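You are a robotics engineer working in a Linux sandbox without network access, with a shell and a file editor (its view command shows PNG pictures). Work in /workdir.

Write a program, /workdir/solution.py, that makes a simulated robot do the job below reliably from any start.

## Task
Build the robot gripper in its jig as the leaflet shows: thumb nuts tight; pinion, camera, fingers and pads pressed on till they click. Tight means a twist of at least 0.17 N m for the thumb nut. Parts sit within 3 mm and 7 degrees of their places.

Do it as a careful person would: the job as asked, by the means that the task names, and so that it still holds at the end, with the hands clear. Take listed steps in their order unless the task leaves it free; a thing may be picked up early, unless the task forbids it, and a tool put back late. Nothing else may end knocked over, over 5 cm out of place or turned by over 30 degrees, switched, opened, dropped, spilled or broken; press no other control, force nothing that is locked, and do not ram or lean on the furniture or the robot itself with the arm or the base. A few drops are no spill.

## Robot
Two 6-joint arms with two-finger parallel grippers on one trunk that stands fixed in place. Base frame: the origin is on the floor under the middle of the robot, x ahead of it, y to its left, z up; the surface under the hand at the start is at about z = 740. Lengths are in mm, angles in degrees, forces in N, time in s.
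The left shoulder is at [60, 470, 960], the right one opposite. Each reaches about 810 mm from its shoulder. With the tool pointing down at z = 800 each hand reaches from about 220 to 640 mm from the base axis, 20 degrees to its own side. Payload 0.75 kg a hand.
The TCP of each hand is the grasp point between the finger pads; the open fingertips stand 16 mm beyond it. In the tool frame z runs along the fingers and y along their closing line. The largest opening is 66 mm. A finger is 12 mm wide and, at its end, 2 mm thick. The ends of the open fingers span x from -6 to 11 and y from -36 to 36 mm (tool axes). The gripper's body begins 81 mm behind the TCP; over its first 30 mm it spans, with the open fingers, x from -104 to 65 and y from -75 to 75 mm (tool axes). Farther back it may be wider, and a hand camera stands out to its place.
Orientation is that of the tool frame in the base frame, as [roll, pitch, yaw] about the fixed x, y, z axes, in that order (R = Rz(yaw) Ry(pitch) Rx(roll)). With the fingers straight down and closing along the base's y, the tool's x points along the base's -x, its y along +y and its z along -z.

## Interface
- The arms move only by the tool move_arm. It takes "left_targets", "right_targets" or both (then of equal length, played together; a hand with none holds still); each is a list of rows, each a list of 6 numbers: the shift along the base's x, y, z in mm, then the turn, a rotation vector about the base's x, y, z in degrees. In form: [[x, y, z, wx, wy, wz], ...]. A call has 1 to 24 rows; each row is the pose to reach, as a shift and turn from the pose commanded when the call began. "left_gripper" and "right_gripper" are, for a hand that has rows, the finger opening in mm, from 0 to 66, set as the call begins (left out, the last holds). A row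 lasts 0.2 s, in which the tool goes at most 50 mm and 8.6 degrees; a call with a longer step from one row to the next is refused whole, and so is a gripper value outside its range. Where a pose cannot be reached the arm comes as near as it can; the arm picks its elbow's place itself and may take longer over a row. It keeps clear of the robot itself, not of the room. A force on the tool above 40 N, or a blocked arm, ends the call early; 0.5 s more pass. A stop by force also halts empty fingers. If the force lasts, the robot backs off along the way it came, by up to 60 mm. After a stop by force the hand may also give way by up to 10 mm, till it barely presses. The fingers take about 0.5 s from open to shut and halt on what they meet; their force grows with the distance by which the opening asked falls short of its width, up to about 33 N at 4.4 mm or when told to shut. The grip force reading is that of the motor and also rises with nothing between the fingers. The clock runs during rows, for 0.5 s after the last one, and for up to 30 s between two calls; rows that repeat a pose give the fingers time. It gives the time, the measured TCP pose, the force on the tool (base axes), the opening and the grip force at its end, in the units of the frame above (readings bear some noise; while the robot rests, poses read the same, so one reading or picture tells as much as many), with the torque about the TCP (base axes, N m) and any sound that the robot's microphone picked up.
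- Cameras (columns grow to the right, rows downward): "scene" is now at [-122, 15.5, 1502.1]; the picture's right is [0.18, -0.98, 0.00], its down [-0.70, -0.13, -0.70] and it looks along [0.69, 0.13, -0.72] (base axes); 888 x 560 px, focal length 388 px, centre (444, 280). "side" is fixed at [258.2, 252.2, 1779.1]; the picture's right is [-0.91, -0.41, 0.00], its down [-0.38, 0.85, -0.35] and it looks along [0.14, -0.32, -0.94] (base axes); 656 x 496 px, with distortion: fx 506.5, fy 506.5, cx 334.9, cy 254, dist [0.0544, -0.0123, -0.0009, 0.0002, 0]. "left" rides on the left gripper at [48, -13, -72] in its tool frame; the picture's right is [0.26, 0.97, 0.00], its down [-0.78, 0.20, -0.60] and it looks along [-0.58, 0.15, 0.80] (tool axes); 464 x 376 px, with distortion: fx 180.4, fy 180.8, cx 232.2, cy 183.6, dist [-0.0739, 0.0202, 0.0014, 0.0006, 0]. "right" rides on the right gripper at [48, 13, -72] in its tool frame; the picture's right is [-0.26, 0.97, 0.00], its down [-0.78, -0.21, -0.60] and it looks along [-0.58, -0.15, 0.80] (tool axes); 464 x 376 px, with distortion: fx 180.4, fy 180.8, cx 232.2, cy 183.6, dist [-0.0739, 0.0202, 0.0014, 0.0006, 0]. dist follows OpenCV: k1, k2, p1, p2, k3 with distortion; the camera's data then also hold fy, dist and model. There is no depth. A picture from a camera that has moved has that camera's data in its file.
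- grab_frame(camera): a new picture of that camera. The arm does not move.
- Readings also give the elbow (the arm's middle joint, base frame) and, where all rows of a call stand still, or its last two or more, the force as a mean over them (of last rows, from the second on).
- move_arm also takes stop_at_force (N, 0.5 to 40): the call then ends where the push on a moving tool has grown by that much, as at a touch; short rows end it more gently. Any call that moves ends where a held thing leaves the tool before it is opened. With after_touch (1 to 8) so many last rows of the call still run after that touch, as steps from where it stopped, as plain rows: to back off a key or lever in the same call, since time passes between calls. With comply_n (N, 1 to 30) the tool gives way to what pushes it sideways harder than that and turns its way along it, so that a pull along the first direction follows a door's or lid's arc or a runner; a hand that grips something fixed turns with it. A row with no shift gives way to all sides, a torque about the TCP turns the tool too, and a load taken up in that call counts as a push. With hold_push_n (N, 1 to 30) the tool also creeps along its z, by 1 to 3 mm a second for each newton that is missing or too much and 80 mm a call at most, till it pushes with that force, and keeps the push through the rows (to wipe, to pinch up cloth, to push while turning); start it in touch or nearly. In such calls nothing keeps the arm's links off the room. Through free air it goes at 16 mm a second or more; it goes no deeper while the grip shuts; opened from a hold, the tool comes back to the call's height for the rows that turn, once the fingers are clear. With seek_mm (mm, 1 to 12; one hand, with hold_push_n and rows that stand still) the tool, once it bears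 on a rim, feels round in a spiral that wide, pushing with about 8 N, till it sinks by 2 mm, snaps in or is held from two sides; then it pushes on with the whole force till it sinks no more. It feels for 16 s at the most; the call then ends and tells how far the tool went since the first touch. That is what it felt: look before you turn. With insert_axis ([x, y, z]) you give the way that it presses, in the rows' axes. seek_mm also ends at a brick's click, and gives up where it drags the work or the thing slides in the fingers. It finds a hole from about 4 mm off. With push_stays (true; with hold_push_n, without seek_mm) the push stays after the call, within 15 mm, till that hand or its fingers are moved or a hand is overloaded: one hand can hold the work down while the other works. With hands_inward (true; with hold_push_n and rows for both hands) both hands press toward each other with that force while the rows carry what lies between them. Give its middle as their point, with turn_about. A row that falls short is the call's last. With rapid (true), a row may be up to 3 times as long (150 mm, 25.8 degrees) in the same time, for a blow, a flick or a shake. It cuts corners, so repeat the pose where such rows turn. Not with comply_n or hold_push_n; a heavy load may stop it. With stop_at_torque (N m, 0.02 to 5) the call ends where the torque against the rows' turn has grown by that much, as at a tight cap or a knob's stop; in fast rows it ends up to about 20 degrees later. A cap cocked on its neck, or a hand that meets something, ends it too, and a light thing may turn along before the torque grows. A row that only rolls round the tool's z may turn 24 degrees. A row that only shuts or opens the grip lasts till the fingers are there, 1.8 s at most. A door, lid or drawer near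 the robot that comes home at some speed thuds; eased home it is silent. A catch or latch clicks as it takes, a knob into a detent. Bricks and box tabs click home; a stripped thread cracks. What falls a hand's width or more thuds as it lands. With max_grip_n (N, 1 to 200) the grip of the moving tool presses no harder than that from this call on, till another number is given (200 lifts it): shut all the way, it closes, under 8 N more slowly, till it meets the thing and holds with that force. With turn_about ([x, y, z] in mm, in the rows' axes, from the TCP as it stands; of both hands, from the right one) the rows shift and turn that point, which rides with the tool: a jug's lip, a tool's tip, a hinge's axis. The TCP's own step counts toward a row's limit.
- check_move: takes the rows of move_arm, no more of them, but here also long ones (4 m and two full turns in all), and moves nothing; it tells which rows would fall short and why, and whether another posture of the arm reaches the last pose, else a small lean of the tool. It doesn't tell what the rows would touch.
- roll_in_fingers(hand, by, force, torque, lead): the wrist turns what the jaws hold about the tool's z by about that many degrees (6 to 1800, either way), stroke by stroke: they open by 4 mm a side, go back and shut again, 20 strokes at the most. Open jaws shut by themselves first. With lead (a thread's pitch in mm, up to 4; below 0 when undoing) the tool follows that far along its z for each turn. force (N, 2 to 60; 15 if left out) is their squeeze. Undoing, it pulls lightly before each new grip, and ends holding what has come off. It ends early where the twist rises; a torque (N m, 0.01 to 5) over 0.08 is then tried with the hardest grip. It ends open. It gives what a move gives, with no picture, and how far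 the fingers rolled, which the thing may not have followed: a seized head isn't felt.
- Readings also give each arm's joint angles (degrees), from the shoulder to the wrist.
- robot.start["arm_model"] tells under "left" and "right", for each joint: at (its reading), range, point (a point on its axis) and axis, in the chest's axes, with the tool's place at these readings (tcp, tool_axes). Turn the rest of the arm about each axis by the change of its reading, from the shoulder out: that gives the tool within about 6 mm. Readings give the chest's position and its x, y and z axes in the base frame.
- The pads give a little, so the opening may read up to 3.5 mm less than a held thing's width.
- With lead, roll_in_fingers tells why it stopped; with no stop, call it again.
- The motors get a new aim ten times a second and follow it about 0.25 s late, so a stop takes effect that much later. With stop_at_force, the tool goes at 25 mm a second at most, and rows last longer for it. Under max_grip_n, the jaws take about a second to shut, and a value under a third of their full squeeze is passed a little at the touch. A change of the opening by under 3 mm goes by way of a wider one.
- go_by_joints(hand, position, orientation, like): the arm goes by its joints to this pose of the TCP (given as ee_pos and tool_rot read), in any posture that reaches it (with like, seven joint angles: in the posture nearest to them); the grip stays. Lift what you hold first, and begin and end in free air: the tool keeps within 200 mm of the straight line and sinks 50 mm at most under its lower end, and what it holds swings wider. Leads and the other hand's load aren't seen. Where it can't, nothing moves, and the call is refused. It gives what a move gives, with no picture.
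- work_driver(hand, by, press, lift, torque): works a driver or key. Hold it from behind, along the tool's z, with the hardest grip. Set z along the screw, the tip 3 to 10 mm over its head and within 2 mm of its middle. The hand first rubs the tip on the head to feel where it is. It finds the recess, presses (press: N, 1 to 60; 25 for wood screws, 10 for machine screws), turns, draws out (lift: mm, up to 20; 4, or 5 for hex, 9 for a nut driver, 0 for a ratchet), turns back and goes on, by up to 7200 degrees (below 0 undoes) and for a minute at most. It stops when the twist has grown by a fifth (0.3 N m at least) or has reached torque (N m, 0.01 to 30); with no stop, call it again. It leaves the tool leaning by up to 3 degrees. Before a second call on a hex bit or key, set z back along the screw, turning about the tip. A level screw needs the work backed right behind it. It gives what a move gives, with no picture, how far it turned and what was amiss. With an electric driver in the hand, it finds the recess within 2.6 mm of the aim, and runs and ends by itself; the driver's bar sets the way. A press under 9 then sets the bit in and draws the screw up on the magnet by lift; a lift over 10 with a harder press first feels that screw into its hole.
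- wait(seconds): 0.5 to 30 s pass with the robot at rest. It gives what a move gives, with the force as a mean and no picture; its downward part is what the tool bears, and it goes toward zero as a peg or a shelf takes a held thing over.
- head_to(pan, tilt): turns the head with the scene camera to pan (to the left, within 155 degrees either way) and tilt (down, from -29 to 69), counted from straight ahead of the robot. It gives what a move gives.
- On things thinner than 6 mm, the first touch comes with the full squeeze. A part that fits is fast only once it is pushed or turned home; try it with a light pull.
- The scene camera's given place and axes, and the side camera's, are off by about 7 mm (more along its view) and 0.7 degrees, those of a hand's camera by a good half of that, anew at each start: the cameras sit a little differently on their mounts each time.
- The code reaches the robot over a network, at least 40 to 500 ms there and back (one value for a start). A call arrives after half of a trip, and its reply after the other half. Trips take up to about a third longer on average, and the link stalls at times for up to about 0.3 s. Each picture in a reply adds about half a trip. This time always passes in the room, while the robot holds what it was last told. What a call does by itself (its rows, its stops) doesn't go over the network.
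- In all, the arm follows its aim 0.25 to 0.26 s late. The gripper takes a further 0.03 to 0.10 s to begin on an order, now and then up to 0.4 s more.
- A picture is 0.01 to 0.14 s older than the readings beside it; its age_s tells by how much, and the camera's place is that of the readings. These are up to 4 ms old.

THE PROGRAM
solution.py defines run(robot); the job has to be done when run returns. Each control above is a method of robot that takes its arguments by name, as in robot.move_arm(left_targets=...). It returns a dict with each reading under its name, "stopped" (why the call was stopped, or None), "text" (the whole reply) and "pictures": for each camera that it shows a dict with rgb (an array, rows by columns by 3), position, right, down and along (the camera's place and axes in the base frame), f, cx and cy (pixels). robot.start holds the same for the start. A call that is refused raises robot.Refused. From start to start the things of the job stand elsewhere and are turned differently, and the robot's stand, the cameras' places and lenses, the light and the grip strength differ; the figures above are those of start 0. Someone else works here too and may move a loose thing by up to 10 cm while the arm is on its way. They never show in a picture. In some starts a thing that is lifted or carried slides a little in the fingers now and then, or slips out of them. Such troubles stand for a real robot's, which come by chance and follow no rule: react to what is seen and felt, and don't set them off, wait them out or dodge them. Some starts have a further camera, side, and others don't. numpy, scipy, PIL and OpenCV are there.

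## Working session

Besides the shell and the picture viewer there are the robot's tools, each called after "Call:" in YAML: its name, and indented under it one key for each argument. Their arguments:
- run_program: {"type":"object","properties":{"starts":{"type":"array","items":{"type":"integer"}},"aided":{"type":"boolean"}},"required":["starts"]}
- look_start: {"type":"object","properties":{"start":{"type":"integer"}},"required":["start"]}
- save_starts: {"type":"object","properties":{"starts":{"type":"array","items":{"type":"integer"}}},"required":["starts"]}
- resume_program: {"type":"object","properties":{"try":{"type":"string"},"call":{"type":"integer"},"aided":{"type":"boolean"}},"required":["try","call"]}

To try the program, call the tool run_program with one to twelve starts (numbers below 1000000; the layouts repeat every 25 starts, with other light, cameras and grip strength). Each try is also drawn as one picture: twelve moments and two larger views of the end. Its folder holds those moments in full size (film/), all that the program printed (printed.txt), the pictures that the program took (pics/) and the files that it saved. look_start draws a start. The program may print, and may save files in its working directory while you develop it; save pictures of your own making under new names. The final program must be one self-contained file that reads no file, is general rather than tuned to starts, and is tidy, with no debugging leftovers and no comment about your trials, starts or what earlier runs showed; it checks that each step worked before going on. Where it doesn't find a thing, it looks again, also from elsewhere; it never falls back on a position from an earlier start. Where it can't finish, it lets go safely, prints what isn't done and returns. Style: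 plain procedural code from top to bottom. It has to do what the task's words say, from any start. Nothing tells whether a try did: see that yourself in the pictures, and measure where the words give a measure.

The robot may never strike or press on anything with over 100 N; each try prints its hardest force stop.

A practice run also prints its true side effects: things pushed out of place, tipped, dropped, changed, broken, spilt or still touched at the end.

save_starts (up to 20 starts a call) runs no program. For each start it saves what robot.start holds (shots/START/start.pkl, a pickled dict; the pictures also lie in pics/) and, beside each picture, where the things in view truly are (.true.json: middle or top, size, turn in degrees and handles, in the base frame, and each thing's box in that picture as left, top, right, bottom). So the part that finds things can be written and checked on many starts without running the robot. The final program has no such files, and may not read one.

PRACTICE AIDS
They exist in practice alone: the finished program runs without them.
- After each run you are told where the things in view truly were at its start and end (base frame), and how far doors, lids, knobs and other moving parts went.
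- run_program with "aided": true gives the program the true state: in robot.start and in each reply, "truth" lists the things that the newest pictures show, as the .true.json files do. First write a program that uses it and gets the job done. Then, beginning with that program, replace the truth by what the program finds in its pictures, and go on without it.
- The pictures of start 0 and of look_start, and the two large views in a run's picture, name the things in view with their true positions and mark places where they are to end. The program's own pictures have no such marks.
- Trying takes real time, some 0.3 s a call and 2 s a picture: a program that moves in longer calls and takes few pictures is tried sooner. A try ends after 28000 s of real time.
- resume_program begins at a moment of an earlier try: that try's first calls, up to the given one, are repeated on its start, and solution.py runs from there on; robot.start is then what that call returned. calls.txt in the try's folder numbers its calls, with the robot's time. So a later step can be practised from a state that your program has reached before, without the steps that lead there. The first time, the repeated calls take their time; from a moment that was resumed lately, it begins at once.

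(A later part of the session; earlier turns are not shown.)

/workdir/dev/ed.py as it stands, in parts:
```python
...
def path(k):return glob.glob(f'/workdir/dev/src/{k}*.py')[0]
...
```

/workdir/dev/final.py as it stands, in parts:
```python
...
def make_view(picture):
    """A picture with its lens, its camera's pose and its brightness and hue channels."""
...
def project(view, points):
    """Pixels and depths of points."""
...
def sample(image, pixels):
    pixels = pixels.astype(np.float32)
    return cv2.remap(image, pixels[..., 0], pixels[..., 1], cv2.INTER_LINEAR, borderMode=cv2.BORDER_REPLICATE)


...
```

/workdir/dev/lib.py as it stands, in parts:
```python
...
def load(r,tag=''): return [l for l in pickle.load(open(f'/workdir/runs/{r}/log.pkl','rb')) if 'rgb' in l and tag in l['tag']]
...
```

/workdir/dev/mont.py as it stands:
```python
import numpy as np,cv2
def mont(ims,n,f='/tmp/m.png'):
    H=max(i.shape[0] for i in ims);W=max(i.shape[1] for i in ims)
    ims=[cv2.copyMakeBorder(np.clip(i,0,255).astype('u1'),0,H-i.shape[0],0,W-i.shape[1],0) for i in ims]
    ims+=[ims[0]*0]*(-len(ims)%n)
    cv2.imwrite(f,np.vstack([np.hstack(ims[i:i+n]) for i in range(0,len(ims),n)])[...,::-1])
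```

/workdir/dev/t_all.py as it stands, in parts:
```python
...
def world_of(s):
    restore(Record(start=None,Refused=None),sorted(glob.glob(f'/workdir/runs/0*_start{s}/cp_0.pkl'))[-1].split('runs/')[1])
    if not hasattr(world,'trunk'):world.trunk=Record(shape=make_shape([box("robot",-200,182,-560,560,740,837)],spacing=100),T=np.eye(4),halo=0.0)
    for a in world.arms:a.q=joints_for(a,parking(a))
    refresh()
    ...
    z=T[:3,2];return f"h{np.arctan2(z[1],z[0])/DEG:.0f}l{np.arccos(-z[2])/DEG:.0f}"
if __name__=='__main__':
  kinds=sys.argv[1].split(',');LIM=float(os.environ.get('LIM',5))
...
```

```bash
cd /workdir; cat > /tmp/t1.py <<'E'
import sys;sys.path.insert(0,'/workdir/dev')
from t_all import *
for s in list(range(25))+[42,41,43,44,47,32,34,38,50]:
    try: world_of(s)
    except Exception as e: print(s,'none');continue
    far=sorted([(round(p.T[0,3]),round(p.T[1,3]),p.kind) for p in world.parts if p.known],reverse=True)[:2]
    print(s,world.jig.T[:2,3].round(),[p.kind for p in world.parts if not p.known],far)
E
python /tmp/t1.py; cat dev/harness.py | head -120
```

```text
0 [556. -60.] ['roller'] [(688, -176, 'thumb nut'), (688, -244, 'palm camera')]
1 [556. -60.] [] [(713, -232, 'thumb nut'), (685, -179, 'thumb nut')]
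2 [550. -66.] [] [(661, -130, 'thumb nut'), (657, 245, 'cover')]
3 [549.  35.] [] [(661, -87, 'palm camera'), (630, 338, 'cover')]
4 [557. -64.] [] [(674, 224, 'cover'), (659, -176, 'thumb nut')]
5 [556.  45.] [] [(731, -252, 'blue finger'), (671, -67, 'orange pad')]
6 [547.  39.] [] [(673, 326, 'cover'), (672, -289, 'blue pad')]
7 [552.  43.] [] [(627, 356, 'cover'), (622, -197, 'blue pad')]
8 [554. -68.] [] [(701, -332, 'blue finger'), (663, -289, 'blue pad')]
9 [551. -69.] [] [(671, -425, 'blue finger'), (669, -285, 'orange pad')]
10 [556.  42.] [] [(665, -69, 'palm camera'), (644, -331, 'blue finger')]
11 [553. -67.] [] [(698, -368, 'blue pad'), (689, -234, 'palm camera')]
12 [555.  33.] [] [(631, 327, 'cover'), (624, -271, 'blue pad')]
13 [556.  31.] [] [(704, 310, 'cover'), (670, -178, 'orange pad')]
14 [558.  39.] [] [(671, -121, 'palm camera'), (669, 299, 'cover')]
15 [554.  39.] [] [(703, -232, 'orange pad'), (649, -113, 'palm camera')]
16 [550.  34.] [] [(706, -231, 'orange pad'), (646, -73, 'thumb nut')]
17 [553.  40.] ['blue pad'] [(669, -191, 'orange pad'), (635, -120, 'palm camera')]
18 [556.  34.] [] [(692, -291, 'blue pad'), (658, -227, 'orange pad')]
19 [560.  35.] [] [(657, -164, 'orange pad'), (648, -351, 'blue finger')]
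20 [560.  36.] [] [(652, -38, 'palm camera'), (639, -268, 'spacer')]
21 [556.  35.] [] [(679, -152, 'orange pad'), (650, -66, 'palm camera')]
22 [551.  33.] [] [(658, 349, 'cover'), (658, -127, 'palm camera')]
23 [554.  35.] [] [(710, -278, 'blue pad'), (695, 339, 'cover')]
24 [549.  36.] [] [(670, -311, 'blue finger'), (659, -168, 'blue pad')]
42 [554.  40.] ['blue pad'] [(671, -191, 'orange pad'), (635, -120, 'palm camera')]
41 [550.  35.] [] [(706, -230, 'orange pad'), (647, -71, 'thumb nut')]
43 [556.  34.] [] [(690, -291, 'blue pad'), (657, -227, 'orange pad')]
44 [560.  35.] [] [(657, -164, 'orange pad'), (648, -350, 'blue finger')]
47 [551.  32.] [] [(659, -127, 'palm camera'), (657, 349, 'cover')]
32 [552.  42.] [] [(627, 356, 'cover'), (622, -197, 'blue pad')]
34 [551. -68.] [] [(670, -422, 'blue finger'), (668, -285, 'orange pad')]
38 [556.  31.] [] [(703, 308, 'cover'), (670, -178, 'orange pad')]
50 [557. -60.] ['roller'] [(689, -175, 'thumb nut'), (689, -243, 'palm camera')]
"""development wrapper: logs calls, saves pictures with the state of the filter"""
import sys,time,traceback
sys.path.insert(0,'/workdir/dev')
import lib
from lib import *
cv2.setNumThreads(1)
LF=open('log.txt','w');PF=open('pics.pks','wb');OF=open('obs.pks','wb');MOVES=[];NP=[0]
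def log(*a): print(f"[{world.reply['time_s']:.0f}]",*a,file=LF,flush=True)
lib.log=log
_snap,_drive,_observe=lib.snap,lib.drive,lib.observe
TAG=[''];CAP=[4700]
def scene_state(): return [(b.kind,b.T.copy(),b.parent.opening if b.kind=='hand' else None) for b in solid_bodies()]
def snap(arm):
    v=_snap(arm)
    pickle.dump(dict(jpg=cv2.imencode('.jpg',v.rgb[...,::-1],[cv2.IMWRITE_JPEG_QUALITY,98,cv2.IMWRITE_JPEG_SAMPLING_FACTOR,cv2.IMWRITE_JPEG_SAMPLING_FACTOR_444])[1],f=v.f,c=v.c,dist=v.dist,T=v.T,tool=arm.tool.T,op=arm.opening,cam=arm.hand,tag=TAG[0],n=NP[0],t=world.reply['time_s'],bodies=scene_state()),PF);PF.flush()
    v.n=NP[0];NP[0]+=1;return v
def drive(arm,aims,*a,**k):
    q0,a0=arm.q,arm.aim;r=_drive(arm,aims,*a,**k);MOVES.append(dict(h=arm.hand,q0=q0,a0=a0,aim=arm.aim,q=arm.q,tag=TAG[0],t=world.reply['time_s'],pose=read_pose(arm.hand),args=(a,k),reply={x:y for x,y in world.reply.items() if x not in('pictures','truth')}))
    if not r:log('SHORT',q0,aims[-1],arm.q)
    return r
def observe(view,body,*a,**k):
    T=inverse(view.camera.T)@body.T;f=_observe(view,body,*a,**k)
    if f is not None and k.get('keep',True):
        pickle.dump((getattr(view,'n',-1),body.kind,inverse(view.camera.T)@body.T,f),OF);OF.flush()
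        B=view.camera.T@T;log('   obs',getattr(view,'n','-'),getattr(view.camera.parent.parent,'hand','s')[0],body.kind,round(f,2),offset(B,body.T))
    return f
lib.snap,lib.drive,lib.observe=snap,drive,observe
def guarded(f):
    def run(robot):
        try:f(robot)
        except Exception:print(traceback.format_exc()[-600:]);log(traceback.format_exc())
        finally:pickle.dump(MOVES,open('moves.pkl','wb'));log('cpu',round(time.process_time()))
    return run
class Counted:
    def __init__(s,robot,n=0):s.r=robot;s.n=n;s.start=robot.start;s.Refused=robot.Refused
    def __getattr__(s,k):
        def f(**a):
            if world.reply['time_s']>CAP[0] or os.path.exists('STOP'):raise RuntimeError('time cap')
            s.n+=1;r=getattr(s.r,k)(**a)
            if k!='grab_frame':
                for l in r['text'].split('\n'):
                    if any(w in l.lower() for w in('sound','heard','click','thud','crack','micro','slip','left the','reach','stopped')):log('SOUND',l[:300])
            if 'truth' in r:world.truth=r['truth']
            return r
        return f
def checkpoint(name):
    d={k:v for k,v in vars(world).items() if k!='robot'};d['reply']={k:v for k,v in d['reply'].items() if k!='pictures'}
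    sh={b:b.shape for b in world.bodies}
    for b in sh:b.shape=None
    pickle.dump((world.robot.n,d),open(f'cp_{name}.pkl','wb'));log('CHECKPOINT',name,'call',world.robot.n)
    for b in sh:b.shape=sh[b]
def restore(robot,path):
    n,d=pickle.load(open(glob.glob('/workdir/runs/'+path)[0],'rb'));vars(world).update(d);world.robot=Counted(robot,n)
    for b in world.bodies:b.shape=shape_of(b.kind) if b.kind in MODELS else None
    for p,(kind,base,place,mouth,drop,fixing) in zip(world.parts,STEPS):
        if not p.built:vars(p.seat).update(local=standing(*place),mouth=mouth,drop=drop,fixing=fixing)
    for a in world.arms:a.aim_lost=True
    take_reply(dict(d['reply'],text=''))
def said(name):
    return [(*t['centre'],t.get('yaw')) for t in getattr(world,'truth',[]) if name in t['name'] and not (name=='cover' and 'spacer' in t['name'])]
lib.said=said

def step(part):
    k=world.parts.index(part);checkpoint(f"{k}b" if part.built else k);TAG[0]=part.kind
log.step=step
```

```bash
cd /workdir; python - <<'E'
import json,glob,collections
c=collections.Counter()
for f in glob.glob('shots/*/pics/*.true.json'):
    d=json.load(open(f))
    d=d if isinstance(d,list) else d.get('things',d)
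    for t in d:c[t['name']]+=1
print(c)
E
cat dev/src/f_look.py dev/src/c_vision.py
```

```text
Counter({'steel roller': 200, 'cover spacer': 200, 'thumb nut': 200, 'servo motor': 100, 'motor controller': 100, 'battery pack': 100, 'guide deck': 100, 'slotted cover': 100, 'orange rack bar': 100, 'blue rack bar': 100, 'brass pinion': 100, 'palm camera': 100, 'orange finger': 100})
# ---------------------------------------------------------------- looking

def snap(arm):
    reply = world.robot.grab_frame(camera=arm.hand)
    view = make_view(reply["pictures"][arm.hand])
    world.heard += reply["text"]
    arm.q = sharpened(arm.hand, arm.q, view.T @ inverse(arm.mount))
    refresh()
    view.camera, view.T = arm.camera, arm.camera.T
    return view


def in_the_way(view, body):
    """The bodies that may hide a part of this one."""
    bodies = [other for other in solid_bodies() if other is not body
              and not (other.kind.endswith("palm") and other.parent is view.camera.parent)] + [body]
    towards = np.array([apply(other.T, other.shape.middle) for other in bodies]) - view.T[:3, 3]
    away, radius = np.linalg.norm(towards, axis=1), np.array([other.shape.radius + 3 for other in bodies])
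    half = np.where(radius < away, np.arcsin(np.minimum(radius / away, 1)), np.pi)
    apart = np.arccos(np.clip(unit(towards) @ unit(towards[-1]), -1, 1))
    return list(itertools.compress(bodies, (apart < half + half[-1]) & (away - radius < away[-1] + radius[-1])))


def evidence(view, body, line, reach):
    """What the edges near an outline say of the body's pose: information, pull, and how well they fit."""
    found, clear = find_edges(view, line, reach)
    J = np.c_[np.einsum("nij,nj->ni", lever(line.points, PIVOT, line.slopes), line.normal), line.contour]
    near = 1 / (1 + (found / max(reach / 3.5, 0.5)) ** 2)
    weight = clear * near ** 1.5 * np.minimum(line.length, 6) / 3 / max(reach / 5, 0.4) ** 2
    A, g = J.T @ (J * weight[:, None]), J.T @ (weight * found)

    # Blur makes an outline look a little wider or narrower, and no model is exact.
    width = A[:6, 6] / (A[6, 6] + 1 / 0.25 ** 2)
    A, g = A[:6, :6] - np.outer(width, A[6, :6]), g[:6] - width * g[6]
    middle = body.T @ frame(body.shape.middle)
    flaw = np.c_[own_twists(middle) * np.repeat([0.08, 0.2 / body.shape.radius / DEG], 3),
                 np.r_[middle[:3, 3] - view.T[:3, 3], 0, 0, 0] * 0.15 / body.shape.radius]
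    soften = np.linalg.inv(np.eye(6) + A @ flaw @ flaw.T)
    share = line.length * np.where(line.contour, 1.0, 0.5)
    return soften @ A, soften @ g, np.sqrt(clear) * (abs(found) < 1.0) @ share / share.sum()


def in_sight(view, body):
    """A body's outline in a picture, if enough of it shows."""
    if in_picture(view, project(view, apply(body.T, body.shape.corners))[0]).any():
        line = outline(view, body, in_the_way(view, body))
        if line.length.sum() > 25:
            return line
    return None


def joined(lines):
    """Several outlines as one, in which the short ones count for more than their length."""
    line = Record(**{key: np.concatenate([vars(line)[key] for line in lines]) for key in vars(lines[0])})
    line.length = np.concatenate([line.length / np.sqrt(line.length.sum()) for line in lines])
    return line


def observe(view, body, least=0.45, company=()):
    """Finds a body near where it is expected, with others that go with it, and takes that in if it fits. Returns the fit."""
    view.T = view.camera.T
    lines = {other: line for other in (body, *company) if (line := in_sight(view, other))}
    if not lines:
        return None
    memory, step, line = remember(), np.zeros(len(world.cov)), joined(list(lines.values()))
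    H = body.J - view.camera.J
    S = H @ world.cov @ H.T + 1e-8 * np.eye(6)
    J = np.einsum("nij,nj->ni", lever(line.points, PIVOT, line.slopes), line.normal)
    if np.sqrt(np.mean(dot(J @ S, J))) > 1.2:
        wanted = inverse(view.T) @ search(view, line, np.linalg.cholesky(S) * 1.3) @ body.T
        for _ in range(3):
            motion = view.camera.T @ wanted @ inverse(body.T)
            step += world.cov @ H.T @ np.linalg.solve(S + 1e-3 * np.eye(6), offset(frame(PIVOT), motion @ frame(PIVOT)))
            correct(memory, step)
    for reach in (4, 3, 2, 1.5):
        view.T = view.camera.T
        lines = {other: outline(view, other, in_the_way(view, other), line.index if reach in (3, 1.5) else None)
                 for other, line in lines.items()}
        lines = {other: line for other, line in lines.items() if line.length.sum() > 20}
        if not lines:
            fit = 0.0
            break
        blocks, pulls, fits = zip(*[evidence(view, other, line, reach) for other, line in lines.items()])
        fit = np.average(fits, weights=[np.sqrt(line.length.sum()) for line in lines.values()])
        trusted = np.repeat(np.array(fits) >= (0.4 if company and reach < 3 else 0), 6)
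        A, g = block_diag(*blocks) * trusted, np.concatenate(pulls) * trusted
        H = np.vstack([other.J - view.camera.J for other in lines])
        gain = world.cov @ H.T @ np.linalg.inv(np.eye(len(H)) + A @ H @ world.cov @ H.T)
        step = gain @ (g + A @ H @ step)
        correct(memory, step)
    if fit >= least:
        world.cov = world.cov - gain @ A @ (H @ world.cov)
        world.cov = (world.cov + world.cov.T) / 2
    else:
        correct(memory, 0 * step)
    view.T = view.camera.T
    return fit


# ---------------------------------------------------------------- pictures

def make_view(picture):
    """A picture with its lens, its camera's pose and its brightness and hue channels."""
    axes = np.array([picture["right"], picture["down"], picture["along"]], float).T
    rgb = np.ascontiguousarray(picture["rgb"])
    return Record(rgb=rgb, soft=cv2.GaussianBlur(rgb.astype(np.float32), (0, 0), 0.6), distances=None, colours=None,
                  T=frame(picture["position"], Rotation.from_matrix(axes).as_matrix()),
                  f=np.array([picture["f"], picture.get("fy", picture["f"])], float),
                  c=np.array([picture["cx"], picture["cy"]], float) - PIXEL_SHIFT,
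                  dist=np.array(picture.get("dist", np.zeros(5)), float))


PIXEL_SHIFT = 0.5


def project(view, points):
    """Pixels and depths of points."""
    local = (points - view.T[:3, 3]) @ view.T[:3, :3]
    depth = np.maximum(local[..., 2], 1.0)
    x, y = np.clip(local[..., 0] / depth, -3, 3), np.clip(local[..., 1] / depth, -3, 3)
    k1, k2, p1, p2, _ = view.dist
    r = np.minimum(x * x + y * y, 4.0)
    gain = 1 + r * (k1 + r * k2)
    bent = np.stack([x * gain + 2 * p1 * x * y + p2 * (r + 2 * x * x),
                     y * gain + p1 * (r + 2 * y * y) + 2 * p2 * x * y], -1)
    return bent * view.f + view.c, depth


def sight_lines(view, pixels):
    bent = (np.asarray(pixels, float).reshape(-1, 1, 2) - view.c) / view.f
    flat = cv2.undistortPoints(bent, np.eye(3), view.dist).reshape(-1, 2)
    return np.c_[flat, np.ones(len(flat))] @ view.T[:3, :3].T


def on_level(view, pixels, z):
    lines, eye = sight_lines(view, pixels), view.T[:3, 3]
    return eye + lines * ((z - eye[2]) / np.minimum(lines[:, 2:], -1e-3))


def in_picture(view, pixels, border=3):
    rows, columns = view.rgb.shape[:2]
    return (pixels >= border).all(-1) & (pixels[..., 0] < columns - 1 - border) & (pixels[..., 1] < rows - 1 - border)


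def sample(image, pixels):
    pixels = pixels.astype(np.float32)
    return cv2.remap(image, pixels[..., 0], pixels[..., 1], cv2.INTER_LINEAR, borderMode=cv2.BORDER_REPLICATE)


def unhidden(view, points, bodies, own=None):
    eye = view.T[:3, 3]
    limit = 1 - 0.6 / np.linalg.norm(points - eye, axis=1)
    free = np.ones(len(points), bool)
    for body in bodies:
        if free.any():
            free[free] = cast(body.shape, body.T, eye, points[free], -0.08 if body is own else body.halo)[0] > limit[free]
    return free


def pixel_slopes(view, points, pixels):
    """How the pixels of points move per millimetre along each base axis."""
    return (project(view, points[:, None] + 0.01 * np.eye(3))[0] - pixels[:, None]) / 0.01


def outline(view, body, bodies, shown=None):
    """The edge samples of a body that a view shows, or those that it is known to show."""
    edges, T = body.shape.edges, body.T
    sight = unit(apply(inverse(T), view.T[:3, 3]) - edges.at)
    face_n, face_m = dot(edges.n, sight), dot(edges.m, sight)
    contour = (face_n > 0) != (face_m > 0)
    index = np.flatnonzero(contour | (~edges.smooth & (np.minimum(face_n, face_m) > 0.1)))
    if shown is not None:
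        index, bodies = shown, []
    n, m, along = edges.n[index], edges.m[index], edges.along[index]
    side = unit(np.cross(along, sight[index]))
    side *= np.where(dot(side, n + m) < 0, -1, 1)[:, None]
    bulge = np.where(contour[index, None], side, unit(n + m)) - (n + m) / (1 + dot(n, m))[:, None]
    points = apply(T, edges.at[index] + edges.fillet[index, None] * bulge)
    pixels, depth = project(view, points)
    keep = in_picture(view, pixels) & (depth > 15)
    keep[keep] = unhidden(view, apply(T, edges.at[index[keep]]), bodies, body)
    if body.kind == "hand":
        keep &= np.isinf(cast(body.shape, T, view.T[:3, 3], apply(T, edges.at[index] + 0.2 * side))[0])
    index, points, pixels = index[keep], points[keep], pixels[keep]
    slopes = pixel_slopes(view, points, pixels)
    tangent = np.einsum("ni,nij->nj", along[keep] @ T[:3, :3].T, slopes)
    normal = unit(tangent)[:, ::-1] * [1, -1]
    normal *= np.where(dot(normal, np.einsum("ni,nij->nj", side[keep] @ T[:3, :3].T, slopes)) < 0, -1, 1)[:, None]
    return Record(index=index, points=points, pixels=pixels, normal=normal, slopes=slopes,
                  length=np.linalg.norm(tangent, axis=1) * edges.length[index], contour=contour[index])


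def find_edges(view, line, reach):
    """For each sample: how far along its normal the picture has an edge, and how clear that is."""
    steps = np.arange(-reach - 1.5, reach + 1.6, 0.5)
    tangent = line.normal[:, ::-1] * [1, -1] * np.clip(line.length / 3, 0.7, 2.0)[:, None]
    across = line.pixels[:, None] + steps[:, None] * line.normal[:, None]
    colours = sum(sample(view.soft, across + k * tangent[:, None]) for k in (-1, 0, 1)) / 3
    slope = np.linalg.norm(colours[:, 2:] - colours[:, :-2], axis=2)
    slope = (slope[:, 2:] + 2 * slope[:, 1:-1] + slope[:, :-2]) / 4
    before, here, after = slope[:, :-2], slope[:, 1:-1], slope[:, 2:]
    noise = 3.0 + 0.025 * colours.mean((1, 2))[:, None]
    clear = here ** 2 / (here ** 2 + noise ** 2)
    merit = ((here >= before) & (here > after)) * clear * here ** 0.4 * np.exp(-0.8 * (steps[3:-3] / reach) ** 2)
    best = np.arange(len(merit)), merit.argmax(1)
    bend = np.minimum(before[best] - 2 * here[best] + after[best], -1e-6)
    found = steps[3:-3][best[1]] + np.clip(0.25 * (before[best] - after[best]) / bend, -0.25, 0.25)
    return found, (merit[best] > 0) * clear[best] ** 2


def lever(points, pivot, slopes):
    """Pixel motion per step (mm, degrees) of a pose that carries the points."""
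    return np.concatenate([slopes, np.cross((points - pivot)[:, :, None], slopes, axis=1) * DEG], axis=1)


def edge_distances(view):
    """For eight edge directions, each pixel's distance from the nearest edge that runs so, in eighths."""
    if view.distances is None:
        image = 16 * np.sqrt(cv2.GaussianBlur(view.soft, (0, 0), 0.8) + 6)
        dx, dy = cv2.Sobel(image, -1, 1, 0), cv2.Sobel(image, -1, 0, 1)
        xx, yy, xy = dot(dx, dx), dot(dy, dy), dot(dx, dy)
        angle, strength = np.arctan2(2 * xy, xx - yy) / 2, 8 * np.hypot(xx - yy, 2 * xy) ** 0.5
        floor = max(2.6 * np.median(strength[::3, ::3]), 150)
        edge = cv2.Canny((strength * np.cos(angle)).astype(np.int16), (strength * np.sin(angle)).astype(np.int16),
                         floor, 1.8 * floor, L2gradient=True) > 0
        distances = np.array([
            cv2.distanceTransform((~(edge & (abs(wrap(angle / DEG - 22.5 * k, 180)) < 24))).astype(np.uint8), cv2.DIST_L2, 3)
            for k in range(8)]).clip(0, 31)
        view.distances = np.rint(8 * distances).astype(np.uint8)
    return view.distances


def match(view, line, poses, blur):
    """How well an outline meets the picture's edges after each of many rigid motions, from 0 to 1."""
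    points = line.points @ poses[:, :3, :3].transpose(0, 2, 1) + poses[:, None, :3, 3]
    pixels = project(view, points)[0]
    shown = in_picture(view, pixels, 1)
    column, row = np.rint(pixels * shown[..., None]).astype(int).transpose(2, 0, 1)
    direction = np.rint(np.arctan2(line.normal[:, 1], line.normal[:, 0]) * 8 / np.pi).astype(int) % 8
    near = 1 / (1 + (edge_distances(view)[direction, row, column] / np.float32(8 * blur)) ** 2)
    return np.where(shown, near, 0.3).mean(1)


def motions(steps, pivot):
    """Rigid motions that shift by steps[:, :3] and turn by steps[:, 3:] about a pivot."""
    poses = np.tile(np.eye(4), (len(steps), 1, 1))
    poses[:, :3, :3] = Rotation.from_rotvec(steps[:, 3:] * DEG).as_matrix()
    poses[:, :3, 3] = pivot + steps[:, :3] - poses[:, :3, :3] @ pivot
    return poses


def search(view, line, spread):
    """The rigid motion of a body, within a spread, that best lays its outline on the picture."""
    picked = np.searchsorted(np.cumsum(line.length), (np.arange(80) + 0.5) / 80 * line.length.sum())
    line = Record(**{key: value[picked] for key, value in vars(line).items()})
    J = np.einsum("nij,nj->ni", lever(line.points, PIVOT, line.slopes), line.normal) @ spread
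    effect, axes = np.linalg.eigh(J.T @ J / len(J))
    blur = max(np.sqrt(effect.sum()) / 3, 1.5)
    guesses = RANDOM.normal(size=(int(np.clip(400 * blur, 400, 2500)), 6))
    while True:
        fit = match(view, line, motions(guesses @ spread.T, PIVOT), min(blur, 6.0))
        order = np.argsort(0.004 * dot(guesses, guesses) - fit)[:max(len(guesses) // 12, 20)]
        if blur < 1.3:
            return motions(guesses[order[:1]] @ spread.T, PIVOT)[0]
        blur *= 0.72
        jitter = RANDOM.normal(size=(len(order), 9, 6)) / np.sqrt(4 + 2.5 * abs(effect) / blur ** 2) @ axes.T
        jitter[:, 0] = 0
        guesses = (guesses[order, None] + jitter).reshape(-1, 6)


RANDOM = np.random.default_rng(0)
```

```bash
cd /workdir; cat > dev/t_leaf.py <<'E'
import sys,json;sys.path.insert(0,'/workdir/dev')
from t_all import *
def pic(path):
    d=json.load(open(path[:-4]+'.json'));d['rgb']=cv2.imread(path)[...,::-1];return d
if __name__=='__main__':
  tiles=[]
  for s in range(25):
    cp=sorted(glob.glob(f'/workdir/runs/0*_start{s}/cp_0.pkl'))[-1];world_of(s)
    f=sorted(glob.glob(os.path.dirname(cp)+'/pics/*_scene.png'))[-1]
    v=make_view(pic(f));v.T=world.eye.T
    j=world.jig.T[:3,3]
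    g=np.stack(np.meshgrid(np.arange(330,60,-2.5),np.arange(400,-400,-2.5),indexing='ij'),-1)
    P=np.concatenate([g+j[:2],np.full(g.shape[:2]+(1,),TABLE)],-1)
    im=sample(v.rgb,project(v,P)[0]).copy()
    for y in(-330,-250,250,330):cv2.line(im,(int((400-y)/2.5),50),(int((400-y)/2.5),62),(255,0,0),1)
    cv2.line(im,(0,62),(320,62),(255,0,0),1);cv2.putText(im,f'{s} {j[1]:.0f}',(2,100),0,.4,(0,0,0))
    tiles.append(im)
  tiles+= [tiles[0]*0]*3
  cv2.imwrite('/tmp/m.png',np.vstack([np.hstack(tiles[i:i+4]) for i in range(0,28,4)])[...,::-1])
E
python dev/t_leaf.py; cat runs/032_start29/pics/010_scene.json
```

```text
{"position": [-143.2, -23.7, 1480.0], "right": [-0.3486, -0.9373, 0.0], "down": [-0.8279, 0.3079, -0.4689], "along": [0.4395, -0.1634, -0.8833], "f": 339.5, "cx": 444.0, "cy": 280.0, "age_s": 0.021}
```

View /tmp/m.png

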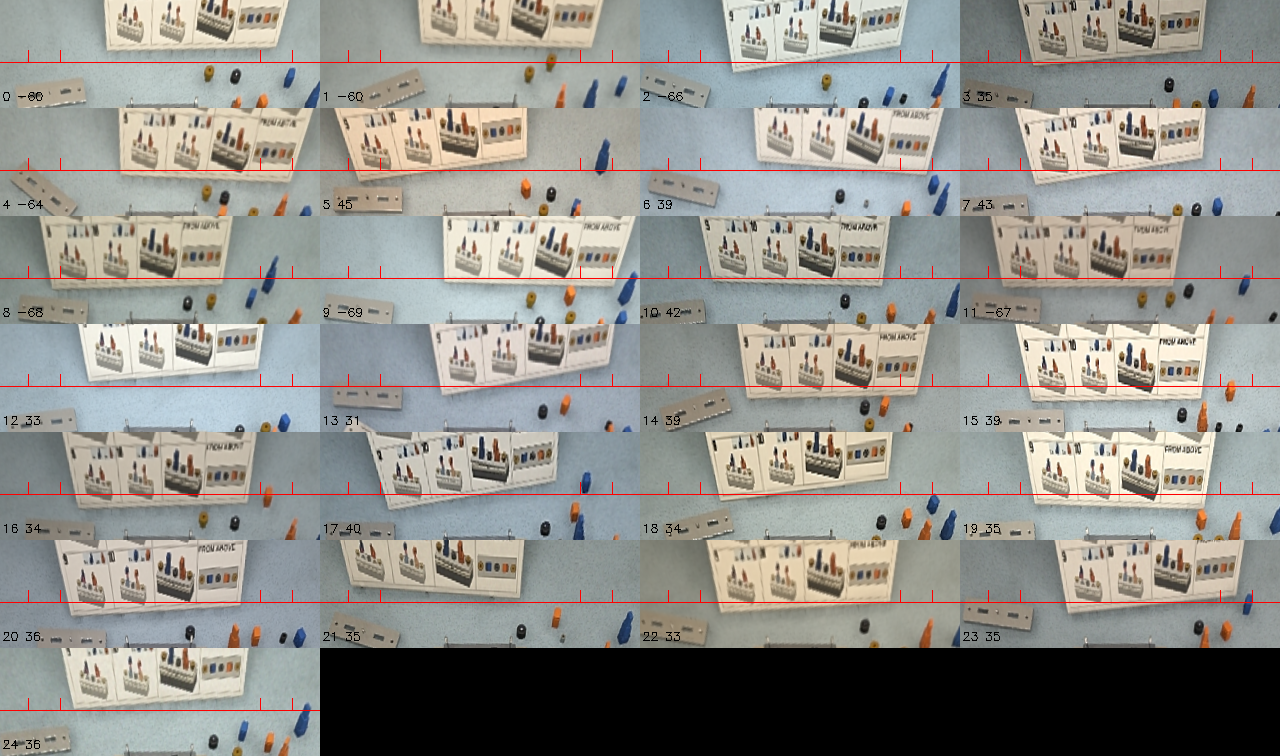

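```bash
cd /workdir; dev/lg 032_start40 380 1110 | cut -c1-150 | awk 'NR<125'
```

```text
[402] PART servo 0.8 [337.93 94.2 740. ] -122 0 [(340, 93, 767, -122)]
[402] hop left 20 lean 36 True [-38. 37. 99. -50. 50. -61.] [ -31. 60. 50. -38. 54. -104.]
[424] lowered 5 [ 0.2 0.3 0.6 0.03 -0.26 -0.04]
[428] in hand [-0.1 -0.09 -0.66 0.01 0. -0.16] 19.4
[430] SOUND stopped in row 10 (left hand): the held thing left the tool; the commanded pose is now the measured one
[432] TROUBLE the servo slipped out
[453] PART servo 0.6 [425.38 104. 749.85] -30 90 [(442, 126, 750, 149)]
[453] hop left 40 lean 48 True [-26. 51. 79. -49. 63. 121.] [-52. 55. 66. 59. 41. 87.]
[476] lowered 4 [ 0.2 0.29 -1.32 0.45 0.6 -0.09]
[480] in hand [ 0.1 0.15 1.13 -0.48 -1.01 0.18] 39.3
[509] over 2 [-2.7 -0.04 0.24 0.44 0.29 -0.12] 31.5
[514] over 2 [-2.0 0.85 2.49 0.33 -0.18 0.24] 31.5
[519] over 1 [-3.4 0.66 1.02 0.64 0.52 -0.29] 31.5
[526] over 2 [-1.7 0.16 0.07 0.25 -0.06 0.41] 31.5
[528] land [-0.0 -0.2 -0.22 -0.02 -0.42 0.15]
[529] land [ 0.1 -0.24 -8.05 0.02 -0.43 -0.01]
[531] down [-0.6 -0.02 8.79 0.11 -0.35 0.1 ]
[532] down [-1.8 0.01 2.12 0.31 -0.23 0.2 ]
[533] down [-1.7 0.17 -1.04 0.47 -0.27 0.09]
[533] before 0.5 [-1.7 0.17 6.46 0.47 -0.27 0.09] 7.5 [-7.5, 10.4, 6.3]
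[533] held 0.4 [-4.3 -3.57 6.08 1.59 7.08 0.37]
[538] SEATED servo 0.5 [-0.14 0.59 -0.47 -0.38 0.12 -0.13] free 0.55 [-0.11 -2.42 3.82 -3.19 -0.72 -0.27] 0.0 [(555, 46, 779, 90)]
[538] CHECKPOINT 3 call 291
[566] PART deck 0.7 [532.19 339.03 740. ] 84 0 [(537, 336, 751, -96)]
[566] hop left 58 lean 36 True [-30. 54. 69. 33. 74. 52.] [ -32. 61. 47. -37. 56. -106.]
[581] lowered 2 [-0.1 -0.2 -1.01 -0.06 -0.15 0.11]
[584] in hand [ 0.0 -0.08 1.09 0.23 0.11 -0.13] 57.5
[615] over 1 [-1.7 -0.65 1.86 0.15 0.02 -0.12] 43
[624] over 3 [-3.3 -0.18 1.17 0.31 0.48 -0.18] 43
[630] over 2 [-1.5 -1.42 2.65 0.08 0.05 -0.05] 43
[636] over 2 [-2.4 -0.65 2.12 0.06 0.55 0.02] 43
[654] over 3 [ 0.3 -0.14 2.23 -0.15 -0.11 -0.38] 43
[656] land [ 0.0 -0.2 -2.72 -0.22 -0.01 -0.06]
[656] plate -2.1 [ 0.2 0. 40.49 -0.29 0. -0.06]
[658] down [-1.3 -0.21 32.02 -0.17 0.13 -0.21]
[660] down [-2.1 -0.42 24.96 -0.1 0.52 -0.11]
[661] down [-1.9 -0.51 18.47 -0.05 0.54 -0.28]
[662] down [-0.8 -0.55 14.51 -0.22 0.47 -0.4 ]
[663] down [ 1.6 -1.48 14.37 -0.65 0.63 -0.1 ]
[663] before 0.5 [ 1.6 -1.48 14.37 -0.65 0.63 -0.1 ] 0.0 [-14.2, 8.7, 10.7]
[665] before 2 [ 1.7 -1.6 14.31 -1.23 0.89 -0.05] 0.0 [-7.3, 5.7, 9.1]
[668] held 15.6 [ 1.5 -1.5 14.81 -0.28 0.81 -0. ]
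[673] down [-0.4 -1.02 14.73 -0.47 0.11 -0.04]
[673] before 0.5 [-0.4 -1.02 14.73 -0.47 0.11 -0.04] 0.0 [-13.2, 7.8, 7.8]
[674] before 2 [ 1.0 -1.56 14.85 -1.06 -0.12 -0.02] 0.0 [-2.3, 2.3, 8.0]
[677] held 16.8 [ 1.4 -1.22 15.29 -0.93 0.35 -0.05]
[682] down [-0.7 -0.35 14.65 -0.18 0.55 -0.07]
[682] before 0.5 [-0.7 -0.35 14.65 -0.18 0.55 -0.07] 0.0 [-12.7, 8.6, 6.0]
[683] before 2 [ 0.6 -0.81 14.77 -0.78 0.38 -0.04] 0.0 [1.1, -0.9, 5.3]
[686] held 17.1 [ 1.2 -1. 15.4 -0.98 0.45 0.08]
[691] down [-1.5 -0.61 14.81 -0.27 0.21 -0.08]
[691] before 0.5 [-1.5 -0.61 14.81 -0.27 0.21 -0.08] 0.0 [-9, 5.7, 6.1]
[692] before 2 [ 0.2 -0.82 14.8 -0.79 -0.11 0.11] 0.0 [8, -2.7, 7.2]
[695] held 16.7 [ 1.2 -0.69 15.17 -0.93 -0.23 0.03]
[715] over 2 [-1.8 -0.51 2.24 -0.2 0. 0.13] 43
[717] land [-1.7 0.3 -3.22 -0.29 -0.06 -0.24]
[717] plate -2.5 [-1.5 0.24 39.96 -0.35 -0.13 -0.21]
[719] down [-1.4 -0.2 32.85 -0.29 -0.06 0.01]
[720] down [-2.4 -0.06 24.07 -0.11 0.37 -0.14]
[721] down [-1.5 0.05 17.27 -0. 0.52 -0.16]
[723] down [ 0.3 -0.37 14.9 -0.29 0.48 -0.1 ]
[723] before 0.5 [ 0.3 -0.37 14.9 -0.29 0.48 -0.1 ] 0.0 [-13.3, 8.4, 6.3]
[724] before 2 [ 0.5 -0.49 14.78 -0.59 0.6 -0.15] 0.0 [-10.7, 8.6, 9.3]
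[727] held 15.2 [ 0.6 -0.56 14.58 -0.18 0.71 0. ]
[732] down [-0.6 -0.07 14.27 -0.28 0.01 0.15]
[732] before 0.5 [-0.6 -0.07 14.27 -0.28 0.01 0.15] 0.0 [-3.2, 2.3, 4.4]
[733] before 2 [ 0.4 -0.68 14.55 -1.02 -0.07 0.13] 0.0 [5.3, -2.3, 7.2]
[736] held 16.2 [ 0.6 -0.27 14.78 -0.91 -0.12 0.04]
[741] down [-2.0 -0.21 14.43 -0.06 0.12 -0.02]
[741] before 0.5 [-2.0 -0.21 14.43 -0.06 0.12 -0.02] 0.0 [-10.2, 7.2, 5.7]
[742] before 2 [-0.4 -0.5 14.46 -0.66 -0.08 0.25] 0.0 [7.9, -3.4, 4.7]
[745] held 16.4 [ 0.8 -0.3 14.76 -0.9 -0.54 0.03]
[750] down [-0.4 -0.17 14.51 -0.08 0.2 -0.05]
[750] before 0.5 [-0.4 -0.17 14.51 -0.08 0.2 -0.05] 0.0 [-14.5, 7.9, 5.0]
[752] before 2 [ 0.6 -0.37 14.35 -0.33 0.01 0. ] 0.0 [-0.5, 1.3, 6.0]
[754] held 15.2 [ 0.6 -0.39 14.63 -0.28 0.29 0.08]
[774] over 1 [-2.3 -0.82 3.35 0.29 0.44 0.15] 43
[777] land [-1.2 -0.36 -2.66 0.1 0.13 -0.08]
[777] plate -2.3 [-0.7 -0.28 40.61 0. 0.14 -0.05]
[779] down [-1.7 0.27 33.18 0.11 0.46 -0.09]
[781] down [-1.0 0.42 25.56 0.23 0.66 0.19]
[782] down [-0.2 -0.28 20.58 0.2 0.63 0.12]
[783] down [-0.1 -0.41 16.14 0.07 0.58 -0.21]
[784] down [ 0.5 -0.7 14.9 -0.2 0.71 -0.13]
[784] before 0.5 [ 0.5 -0.7 14.9 -0.2 0.71 -0.13] 0.0 [-13.2, 8.3, 7.3]
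[786] before 2 [ 0.5 -0.84 14.85 -0.42 1.18 -0.16] 0.0 [-18.9, 12.1, 8.7]
[789] held 15.8 [ 0.8 -0.59 14.7 -0.28 1.36 -0.02]
[793] down [ 0.6 -0.64 14.74 -0.61 0.06 -0.01]
[793] before 0.5 [ 0.6 -0.64 14.74 -0.61 0.06 -0.01] 0.0 [13.9, -6.8, 1.8]
[795] before 2 [ 0.7 -0.7 14.77 -0.69 -0.01 -0.06] 0.0 [-12.5, 8.9, 7.6]
[798] held 16.0 [ 0.8 -0.34 14.98 -0.58 0.32 0.05]
[802] down [-0.4 0.1 14.83 -0.2 0.36 0.12]
[802] before 0.5 [-0.4 0.1 14.83 -0.2 0.36 0.12] 0.0 [-13, 7.8, 6.8]
[804] before 2 [ 0.3 -0.16 14.87 -0.41 0.06 0.02] 0.0 [-2.8, 2.6, 5.4]
[806] held 16.0 [ 0.8 -0.34 15.08 -0.57 0.25 0.07]
[811] down [-0.0 0. 14.95 -0.23 0.3 0.08]
[811] before 0.5 [-0.0 0. 14.95 -0.23 0.3 0.08] 0.0 [-15.4, 8.6, 5.1]
[812] before 2 [ 0.3 -0.2 14.88 -0.36 0.21 0.07] 0.0 [-11.3, 6.2, 6.5]
[815] held 15.6 [ 0.8 -0.28 15.02 -0.37 0.15 0.1 ]
[837] over 2 [-1.1 1.43 2.86 -0.03 -0.18 -0.03] 43
[839] land [-0.6 0.45 -2.56 -0.21 -0.4 -0.19]
[839] plate -1.8 [-0.4 0.63 40.49 -0.33 -0.36 -0.07]
[841] down [-0.8 0.61 33.44 -0.26 -0.19 -0. ]
[842] down [-1.6 0.31 24.76 -0.11 0.06 -0.04]
[844] down [-1.7 -0.03 17.06 0.03 0.34 -0.03]
[845] down [-0.0 -0.2 14.59 -0.17 0.17 -0.17]
[845] before 0.5 [-0.0 -0.2 14.59 -0.17 0.17 -0.17] 0.0 [-16.3, 9.2, 5.0]
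[846] before 2 [ 0.2 -0.3 14.51 -0.25 0.21 -0.12] 0.0 [-8.5, 6.4, 5.2]
[849] held 14.9 [ 0.7 -0.31 14.7 -0.14 -0.04 0.03]
[854] down [-0.3 0.29 14.94 -0.18 -0.13 -0.08]
[854] before 0.5 [-0.3 0.29 14.94 -0.18 -0.13 -0.08] 0.0 [-9.9, 5.5, 4.3]
[855] before 2 [ 0.4 -0.43 15.01 -0.47 -0.33 -0.06] 0.0 [-1.1, 1.5, 4.5]
[858] held 16.2 [ 0.7 -0.35 14.99 -0.8 -0.03 0.05]
[863] down [-0.0 -0.34 14.85 -0.24 -0.11 0.09]
[863] before 0.5 [-0.0 -0.34 14.85 -0.24 -0.11 0.09] 0.0 [-7.9, 6.3, 4.1]
[864] before 2 [ 0.3 -0.58 14.81 -0.46 -0.23 -0.01] 0.0 [-1.5, 3.3, 5.5]
[867] held 15.4 [ 0.8 -0.35 14.76 -0.36 -0.12 0.09]
[872] down [ 0.1 -0.55 14.61 -0.44 0.16 -0.05]
[872] before 0.5 [ 0.1 -0.55 14.61 -0.44 0.16 -0.05] 0.0 [-8.3, 4.8, 4.2]
[873] before 2 [ 0.5 -0.48 14.54 -0.55 0.23 0.03] 0.0 [-8.8, 7.3, 7.6]
[876] held 15.5 [ 0.7 -0.29 14.76 -0.4 0.23 0.06]
[894] over 1 [-2.3 1.45 2.99 -0.09 0.7 0.24] 43
[899] over 1 [-2.7 0.97 2.36 0.42 0.6 0.23] 43
[906] over 2 [-0.2 0.09 2.22 -0.02 0.31 0.25] 43
```

```bash
cd /workdir; dev/lg 032_start40 432 454 obs | cut -c1-100 | awk '{print $3,$4,$5,$6}' | tr '\n' ';' | cut -c1-1500; echo; dev/lg 032_start40 455 540 obs | grep 'obs.*servo' | awk '{print $1,$3,$4,$5,$6}' | tr '\n' ';'; cat dev/src/b_shapes.py
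```

```text
the servo slipped out;80 s servo 0.4;80 s servo 0.4;79 s servo 0.3;80 s servo 0.5;80 s servo 0.8;80 s servo 0.4;79 s servo 0.4;80 s servo 0.8;80 s servo 0.5;79 s servo 0.0;80 s servo 0.3;80 s servo 0.4;80 s servo 0.3;79 s servo 0.1;80 s servo 0.5;80 s servo 0.5;80 s servo 0.3;79 s servo 0.2;80 s servo 0.3;80 s servo 0.2;79 s servo 0.2;79 s servo 0.3;79 s servo 0.3;79 s servo 0.6;80 s servo 0.3;79 s servo 0.1;79 s servo 0.5;80 s servo 0.1;79 s servo 0.5;80 s servo 0.2;79 s servo 0.2;80 s servo 0.2;80 s servo 0.4;79 s servo 0.2;80 s servo 0.3;79 s servo 0.2;80 s servo 0.4;79 s servo 0.3;80 s servo 0.2;79 s servo 0.2;80 s servo 0.4;79 s servo 0.3;80 s servo 0.3;79 s servo 0.2;80 s servo 0.4;79 s servo 0.3;80 s servo 0.4;79 s servo 0.3;79 s servo 0.4;80 s servo 0.2;79 s servo 0.2;80 s servo 0.2;79 s servo 0.1;80 s servo 0.2;79 s servo 0.1;80 s servo 0.2;79 s servo 0.1;80 s servo 0.2;79 s servo 0.3;80 s servo 0.2;79 s servo 0.1;80 s servo 0.2;79 s servo 0.1;80 s servo 0.4;servo 0.6 [425.38 104.;left 40 lean 48;

[468] 81 l servo 0.7;[468] 81 l servo 0.7;[470] 82 l servo 0.7;[470] 82 l servo 0.7;[480] 83 l servo 0.6;[480] 83 l servo 0.6;[480] 83 l servo 0.6;[500] 85 l servo 0.6;[500] 84 r servo 0.7;[500] 85 l servo 0.5;[500] 84 r servo 0.6;[500] 85 l servo 0.4;[500] 84 r servo 0.7;[502] 86 r servo 0.6;[502] 86 r servo 0.7;[502] 86 r servo 0.7;[506] 88 l servo 0.5;[506] 87 r servo 0.7;[506] 88 l servo 0.5;[506] 87 r servo 0.7;[506] 88 l servo 0.5;[506] 87 r servo 0.6;[513] 90 l servo 0.6;[513] 89 r servo 0.7;[513] 90 l servo 0.6;[513] 89 r servo 0.6;[519] 92 l servo 0.6;[519] 91 r servo 0.7;[519] 92 l servo 0.6;[519] 91 r servo 0.5;[519] 92 l servo 0.6;[519] 91 r servo 0.2;[524] 94 l servo 0.6;[524] 93 r servo 0.7;[524] 94 l servo 0.6;[524] 93 r servo 0.6;[524] 94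 l servo 0.6;[524] 93 r servo 0.2;[533] 96 l servo 0.4;[533] 95 r servo 0.4;[533] 96 l servo 0.5;[533] 95 r servo 0.3;[533] 96 l servo 0.5;[533] 95 r servo 0.4;[538] 98 l servo 0.5;[538] 97 r servo 0.4;[538] 98 l servo 0.6;[538] 97 r servo 0.3;[538] 98 l servo 0.6;[538] 97 r servo 0.4;[538] 98 l servo 0.5;[538] 97 r servo 0.4;[538] 98 l servo 0.4;[538] 97 r servo 0.6;[538] 98 l servo 0.3;[538] 97 r servo 0.5;[538] 98 l servo 0.2;[538] 97 r servo 0.4;[538] 98 l servo 0.4;[538] 97 r servo 0.5;[538] 98 l servo 0.4;[538] 97 r servo 0.5;[538] 98 l servo 0.5;[538] 97 r servo 0.5;# ---------------------------------------------------------------- the robot's hand, the jig and the parts

def finger_solids(opening):
    blade = [(x, y, 15.8) for x in (8.25, -1.6) for y in (0.1, 2.0)]
    blade += [(-27.5, 7.3, -57), (20.6, 6.1, -45), (-27.5, 28.5, -57), (20.6, 28.5, -45)]
    knuckle = [(17.5 + 9.9 * np.sin(a), y, -50 + 9.9 * np.cos(a)) for a in np.arange(-10, 170, 15) * DEG for y in (6.3, 26.6)]
    root = [(x, y, z) for x in (-18.7, 20.7) for y in (7.7, 24.5) for z in (-57, -85)]
    return [("robot", (np.array(points) + [0, opening / 2, 0]) * [1, side, 1], 0.0)
            for side in (-1, 1) for points in (blade, knuckle, root)]


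def palm_solids(side):
    block = apply(frame((-81, 0, -104), turn(0, 25, 0)), box("", -21, 21, -22, 22, -24, 0)[1])
    camera = apply(frame((55, 15 * side, -82), turn(0, 0, 15 * side) @ turn(0, -37, 0)), box("", -9, 9, -9, 9, -9, 9)[1])
    return [box("robot", -23, 24, -70, 70, -100, -81), box("robot", -62, 45, -30, 30, -135, -100),
            box("robot", -26, 26, -32, 32, -225, -135), ("robot", block, 0.0), ("robot", camera, 0.0)]


def jig_model():
    solids = [box("wood", -115, 115, -55.2, 55.2, 0, 7)]
    solids += [box("wood", 85.6 * s, 97.5 * s, -20, 20, 7, 22.8) for s in (-1, 1)]
    solids += [box("wood", 48.2 * s, 76 * s, 29.5 * t, 41.5 * t, 7, 22.8) for s in (-1, 1) for t in (-1, 1)]
    return solids, []


def housing_model():
    solids = [box("grey", -84.8, 84.8, -28.9, 28.9, 0, 36)]
    solids += [lathe("steel", [(2.9, 36), (2.9, 79), (2.3, 79.6)], x) for x in (-72, 72)]
    return solids, [rect(26.35, 41.65, -19.5, 19.5, 36), rect(-30.65, 10.65, -10.45, 10.45, 36),
                    rect(-59.55, -40.45, -16.5, 16.5, 36)]


def frustum(stuff, x, y, levels, shift=0.0):
    """A block of half widths x and y, drawn in by some millimetres at each of its levels."""
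    return stuff, np.vstack([rect(shift - x + d, shift + x - d, d - y, y - d, z) for d, z in levels]), 0.0


def pack_model(stuff, x, y):
    return [frustum(stuff, x, y, [(1.1, 0), (0, 1.1), (0, 39.4)])], []


def servo_model():
    return [frustum("black", 19.85, 9.85, [(0.8, 0), (0, 0.8), (0, 8.8)]), box("red", -19.85, 19.85, -9.85, 9.85, 8.8, 28.6),
            box("black", -19.85, 19.85, -9.85, 9.85, 28.6, 39), lathe("black", [(5.6, 39), (5.6, 44.4)], 10),
            lathe("brass", [(2.85, 44.4), (2.85, 53.9), (2.05, 54.9)], 10)], []


def deck_model():
    solids = [box("white", -84.9, 84.9, -28.9, 28.9, 0, 11.5)]
    solids += [lathe("steel", [(2.4, 11.5), (2.4, 21.5), (1.9, 22)], 0, y) for y in (-23.45, 23.45)]
    for s, t in itertools.product((-1, 1), (-1, 1)):
        solids += [box("white", 14.2 * s, 51.8 * s, 17.8 * t, 20.15 * t, 11.5, 16.25),
                   box("white", 13.2 * s, 19.8 * s, 6.05 * t, 8.35 * t, 11.5, 16.25)]
    return solids, [ring(6.4, 11.5), ring(3.7, 11.5, -72), ring(3.7, 11.5, 72)]


def cover_model():
    solids = [box("steel", -84.8, 84.8, -28.75, 28.75, 0, 7), lathe("steel", [(2.95, 7), (2.95, 14.3), (2.4, 14.9)])]
    return solids, [ring(3.8, 7, x) for x in (-72, 72)] + [rect(24.4 * s, 51.6 * s, -5.9, 5.9, 7) for s in (-1, 1)]


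def tube_model(stuff, radius, height, bore):
    return [lathe(stuff, [(radius, 0.1), (radius, height)])], [ring(bore, height, sides=12)]


def rack_model(stuff):
    return [box(stuff, -62.85, -7.05, 9.3, 16.9, 0, 11.9), box(stuff, -7.05, 6.95, -6.9, 16.9, 0, 11.9),
            box(stuff, -5, 5, -5, 5, 11.9, 32.3)], []


def camera_model():
    return [lathe("black", [(11.8, 0.2), (11.8, 13.8)]), lathe("black", [(7.25, 13.8), (7.25, 19)])], []


def nut_model():
    return [lathe("brass", [(7.45, 0), (7.45, 11.8)]), lathe("brass", [(11.7, 11.8), (11.7, 21.8)])], [ring(2.85, 21.8, sides=12)]


def finger_model(stuff):
    slope = np.vstack([rect(-10.8, 10.7, -10.5, 10.5, 16), rect(-10.8, 2.7, -10.5, 10.5, 39.9)])
    return [box(stuff, -10.8, 10.8, -10.75, 10.75, 0, 16, 1.0), (stuff, slope, 1.0),
            box(stuff, -8.65, -0.7, -7.95, 7.95, 39.9, 59.2)], []


def pad_model(stuff):
    a = (np.arange(12) + 0.5) * np.pi / 6
    x, y = 4.8 * np.sign(np.cos(a)) + 3.28 * np.cos(a), 8.8 * np.sign(np.sin(a)) + 3.28 * np.sin(a)
    return [(stuff, np.vstack([np.c_[x, y, np.full(12, z)] for z in (0.2, 25.9)]), 1.0)], []


MODELS = {"jig": jig_model(), "housing": housing_model(), "deck": deck_model(), "cover": cover_model(),
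          "battery": pack_model("yellow", 9, 15.95), "controller": pack_model("green", 7, 18.9), "servo": servo_model(),
          "pinion": tube_model("brass", 9.0, 10.9, 2.95), "roller": tube_model("steel", 6.1, 11, 2.6),
          "spacer": tube_model("black", 7.75, 12.7, 3.2), "palm camera": camera_model(), "thumb nut": nut_model(),
          "blue rack": rack_model("blue"), "orange rack": rack_model("orange"),
          "blue finger": finger_model("blue"), "orange finger": finger_model("orange"),
          "blue pad": pad_model("blue"), "orange pad": pad_model("orange"),
          "left palm": (palm_solids(-1), []), "right palm": (palm_solids(1), [])}


# The turn about its upright axis after which a part is the same again; 0 for round parts.
SYMMETRY = {"pinion": 0, "roller": 0, "spacer": 0, "palm camera": 0, "thumb nut": 0, "battery": 180, "controller": 180,
            "deck": 180, "cover": 180, "blue pad": 180, "orange pad": 180}


@functools.cache
def shape_of(kind):
    return make_shape(*MODELS[kind])


@functools.cache
def fingers_shape(opening):
    return make_shape(finger_solids(opening))


@functools.cache
def rests_of(kind):
    """The poses in which a part can rest with its middle over the origin, upright first."""
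    shape = shape_of(kind)
    hulls = [ConvexHull(solid[1]) for solid in shape.solids]
    centre = np.average([hull.points.mean(0) for hull in hulls], 0, [hull.volume for hull in hulls])
    planes = faces_and_edges(shape.corners)[0]
    feet = centre - (planes @ np.r_[centre, 1])[:, None] * planes[:, :3]
    downs = planes[(np.c_[feet, np.ones(len(feet))] @ planes.T).max(1) < 1e-3, :3]
    if SYMMETRY.get(kind) == 0:
        downs = [-UP, np.array([1.0, 0, 0])] + [UP] * (len(shape.solids) > 1)
    elif kind in SYMMETRY:
        downs = downs[downs @ [1, 0.1, 0] > -0.01]
    rests = []
    for down in sorted(downs, key=lambda d: d[2]):
        R = Rotation.align_vectors([-UP], [down])[0].as_matrix()
        heights = shape.corners @ R[2]
        foot = shape.corners[heights < heights.min() + 0.3]
        if SYMMETRY.get(kind) == 0 or np.linalg.svd(foot - foot.mean(0))[1][1] > 4:
            rests.append(frame((*-(R @ shape.middle)[:2], -heights.min()), R))
    return rests
```

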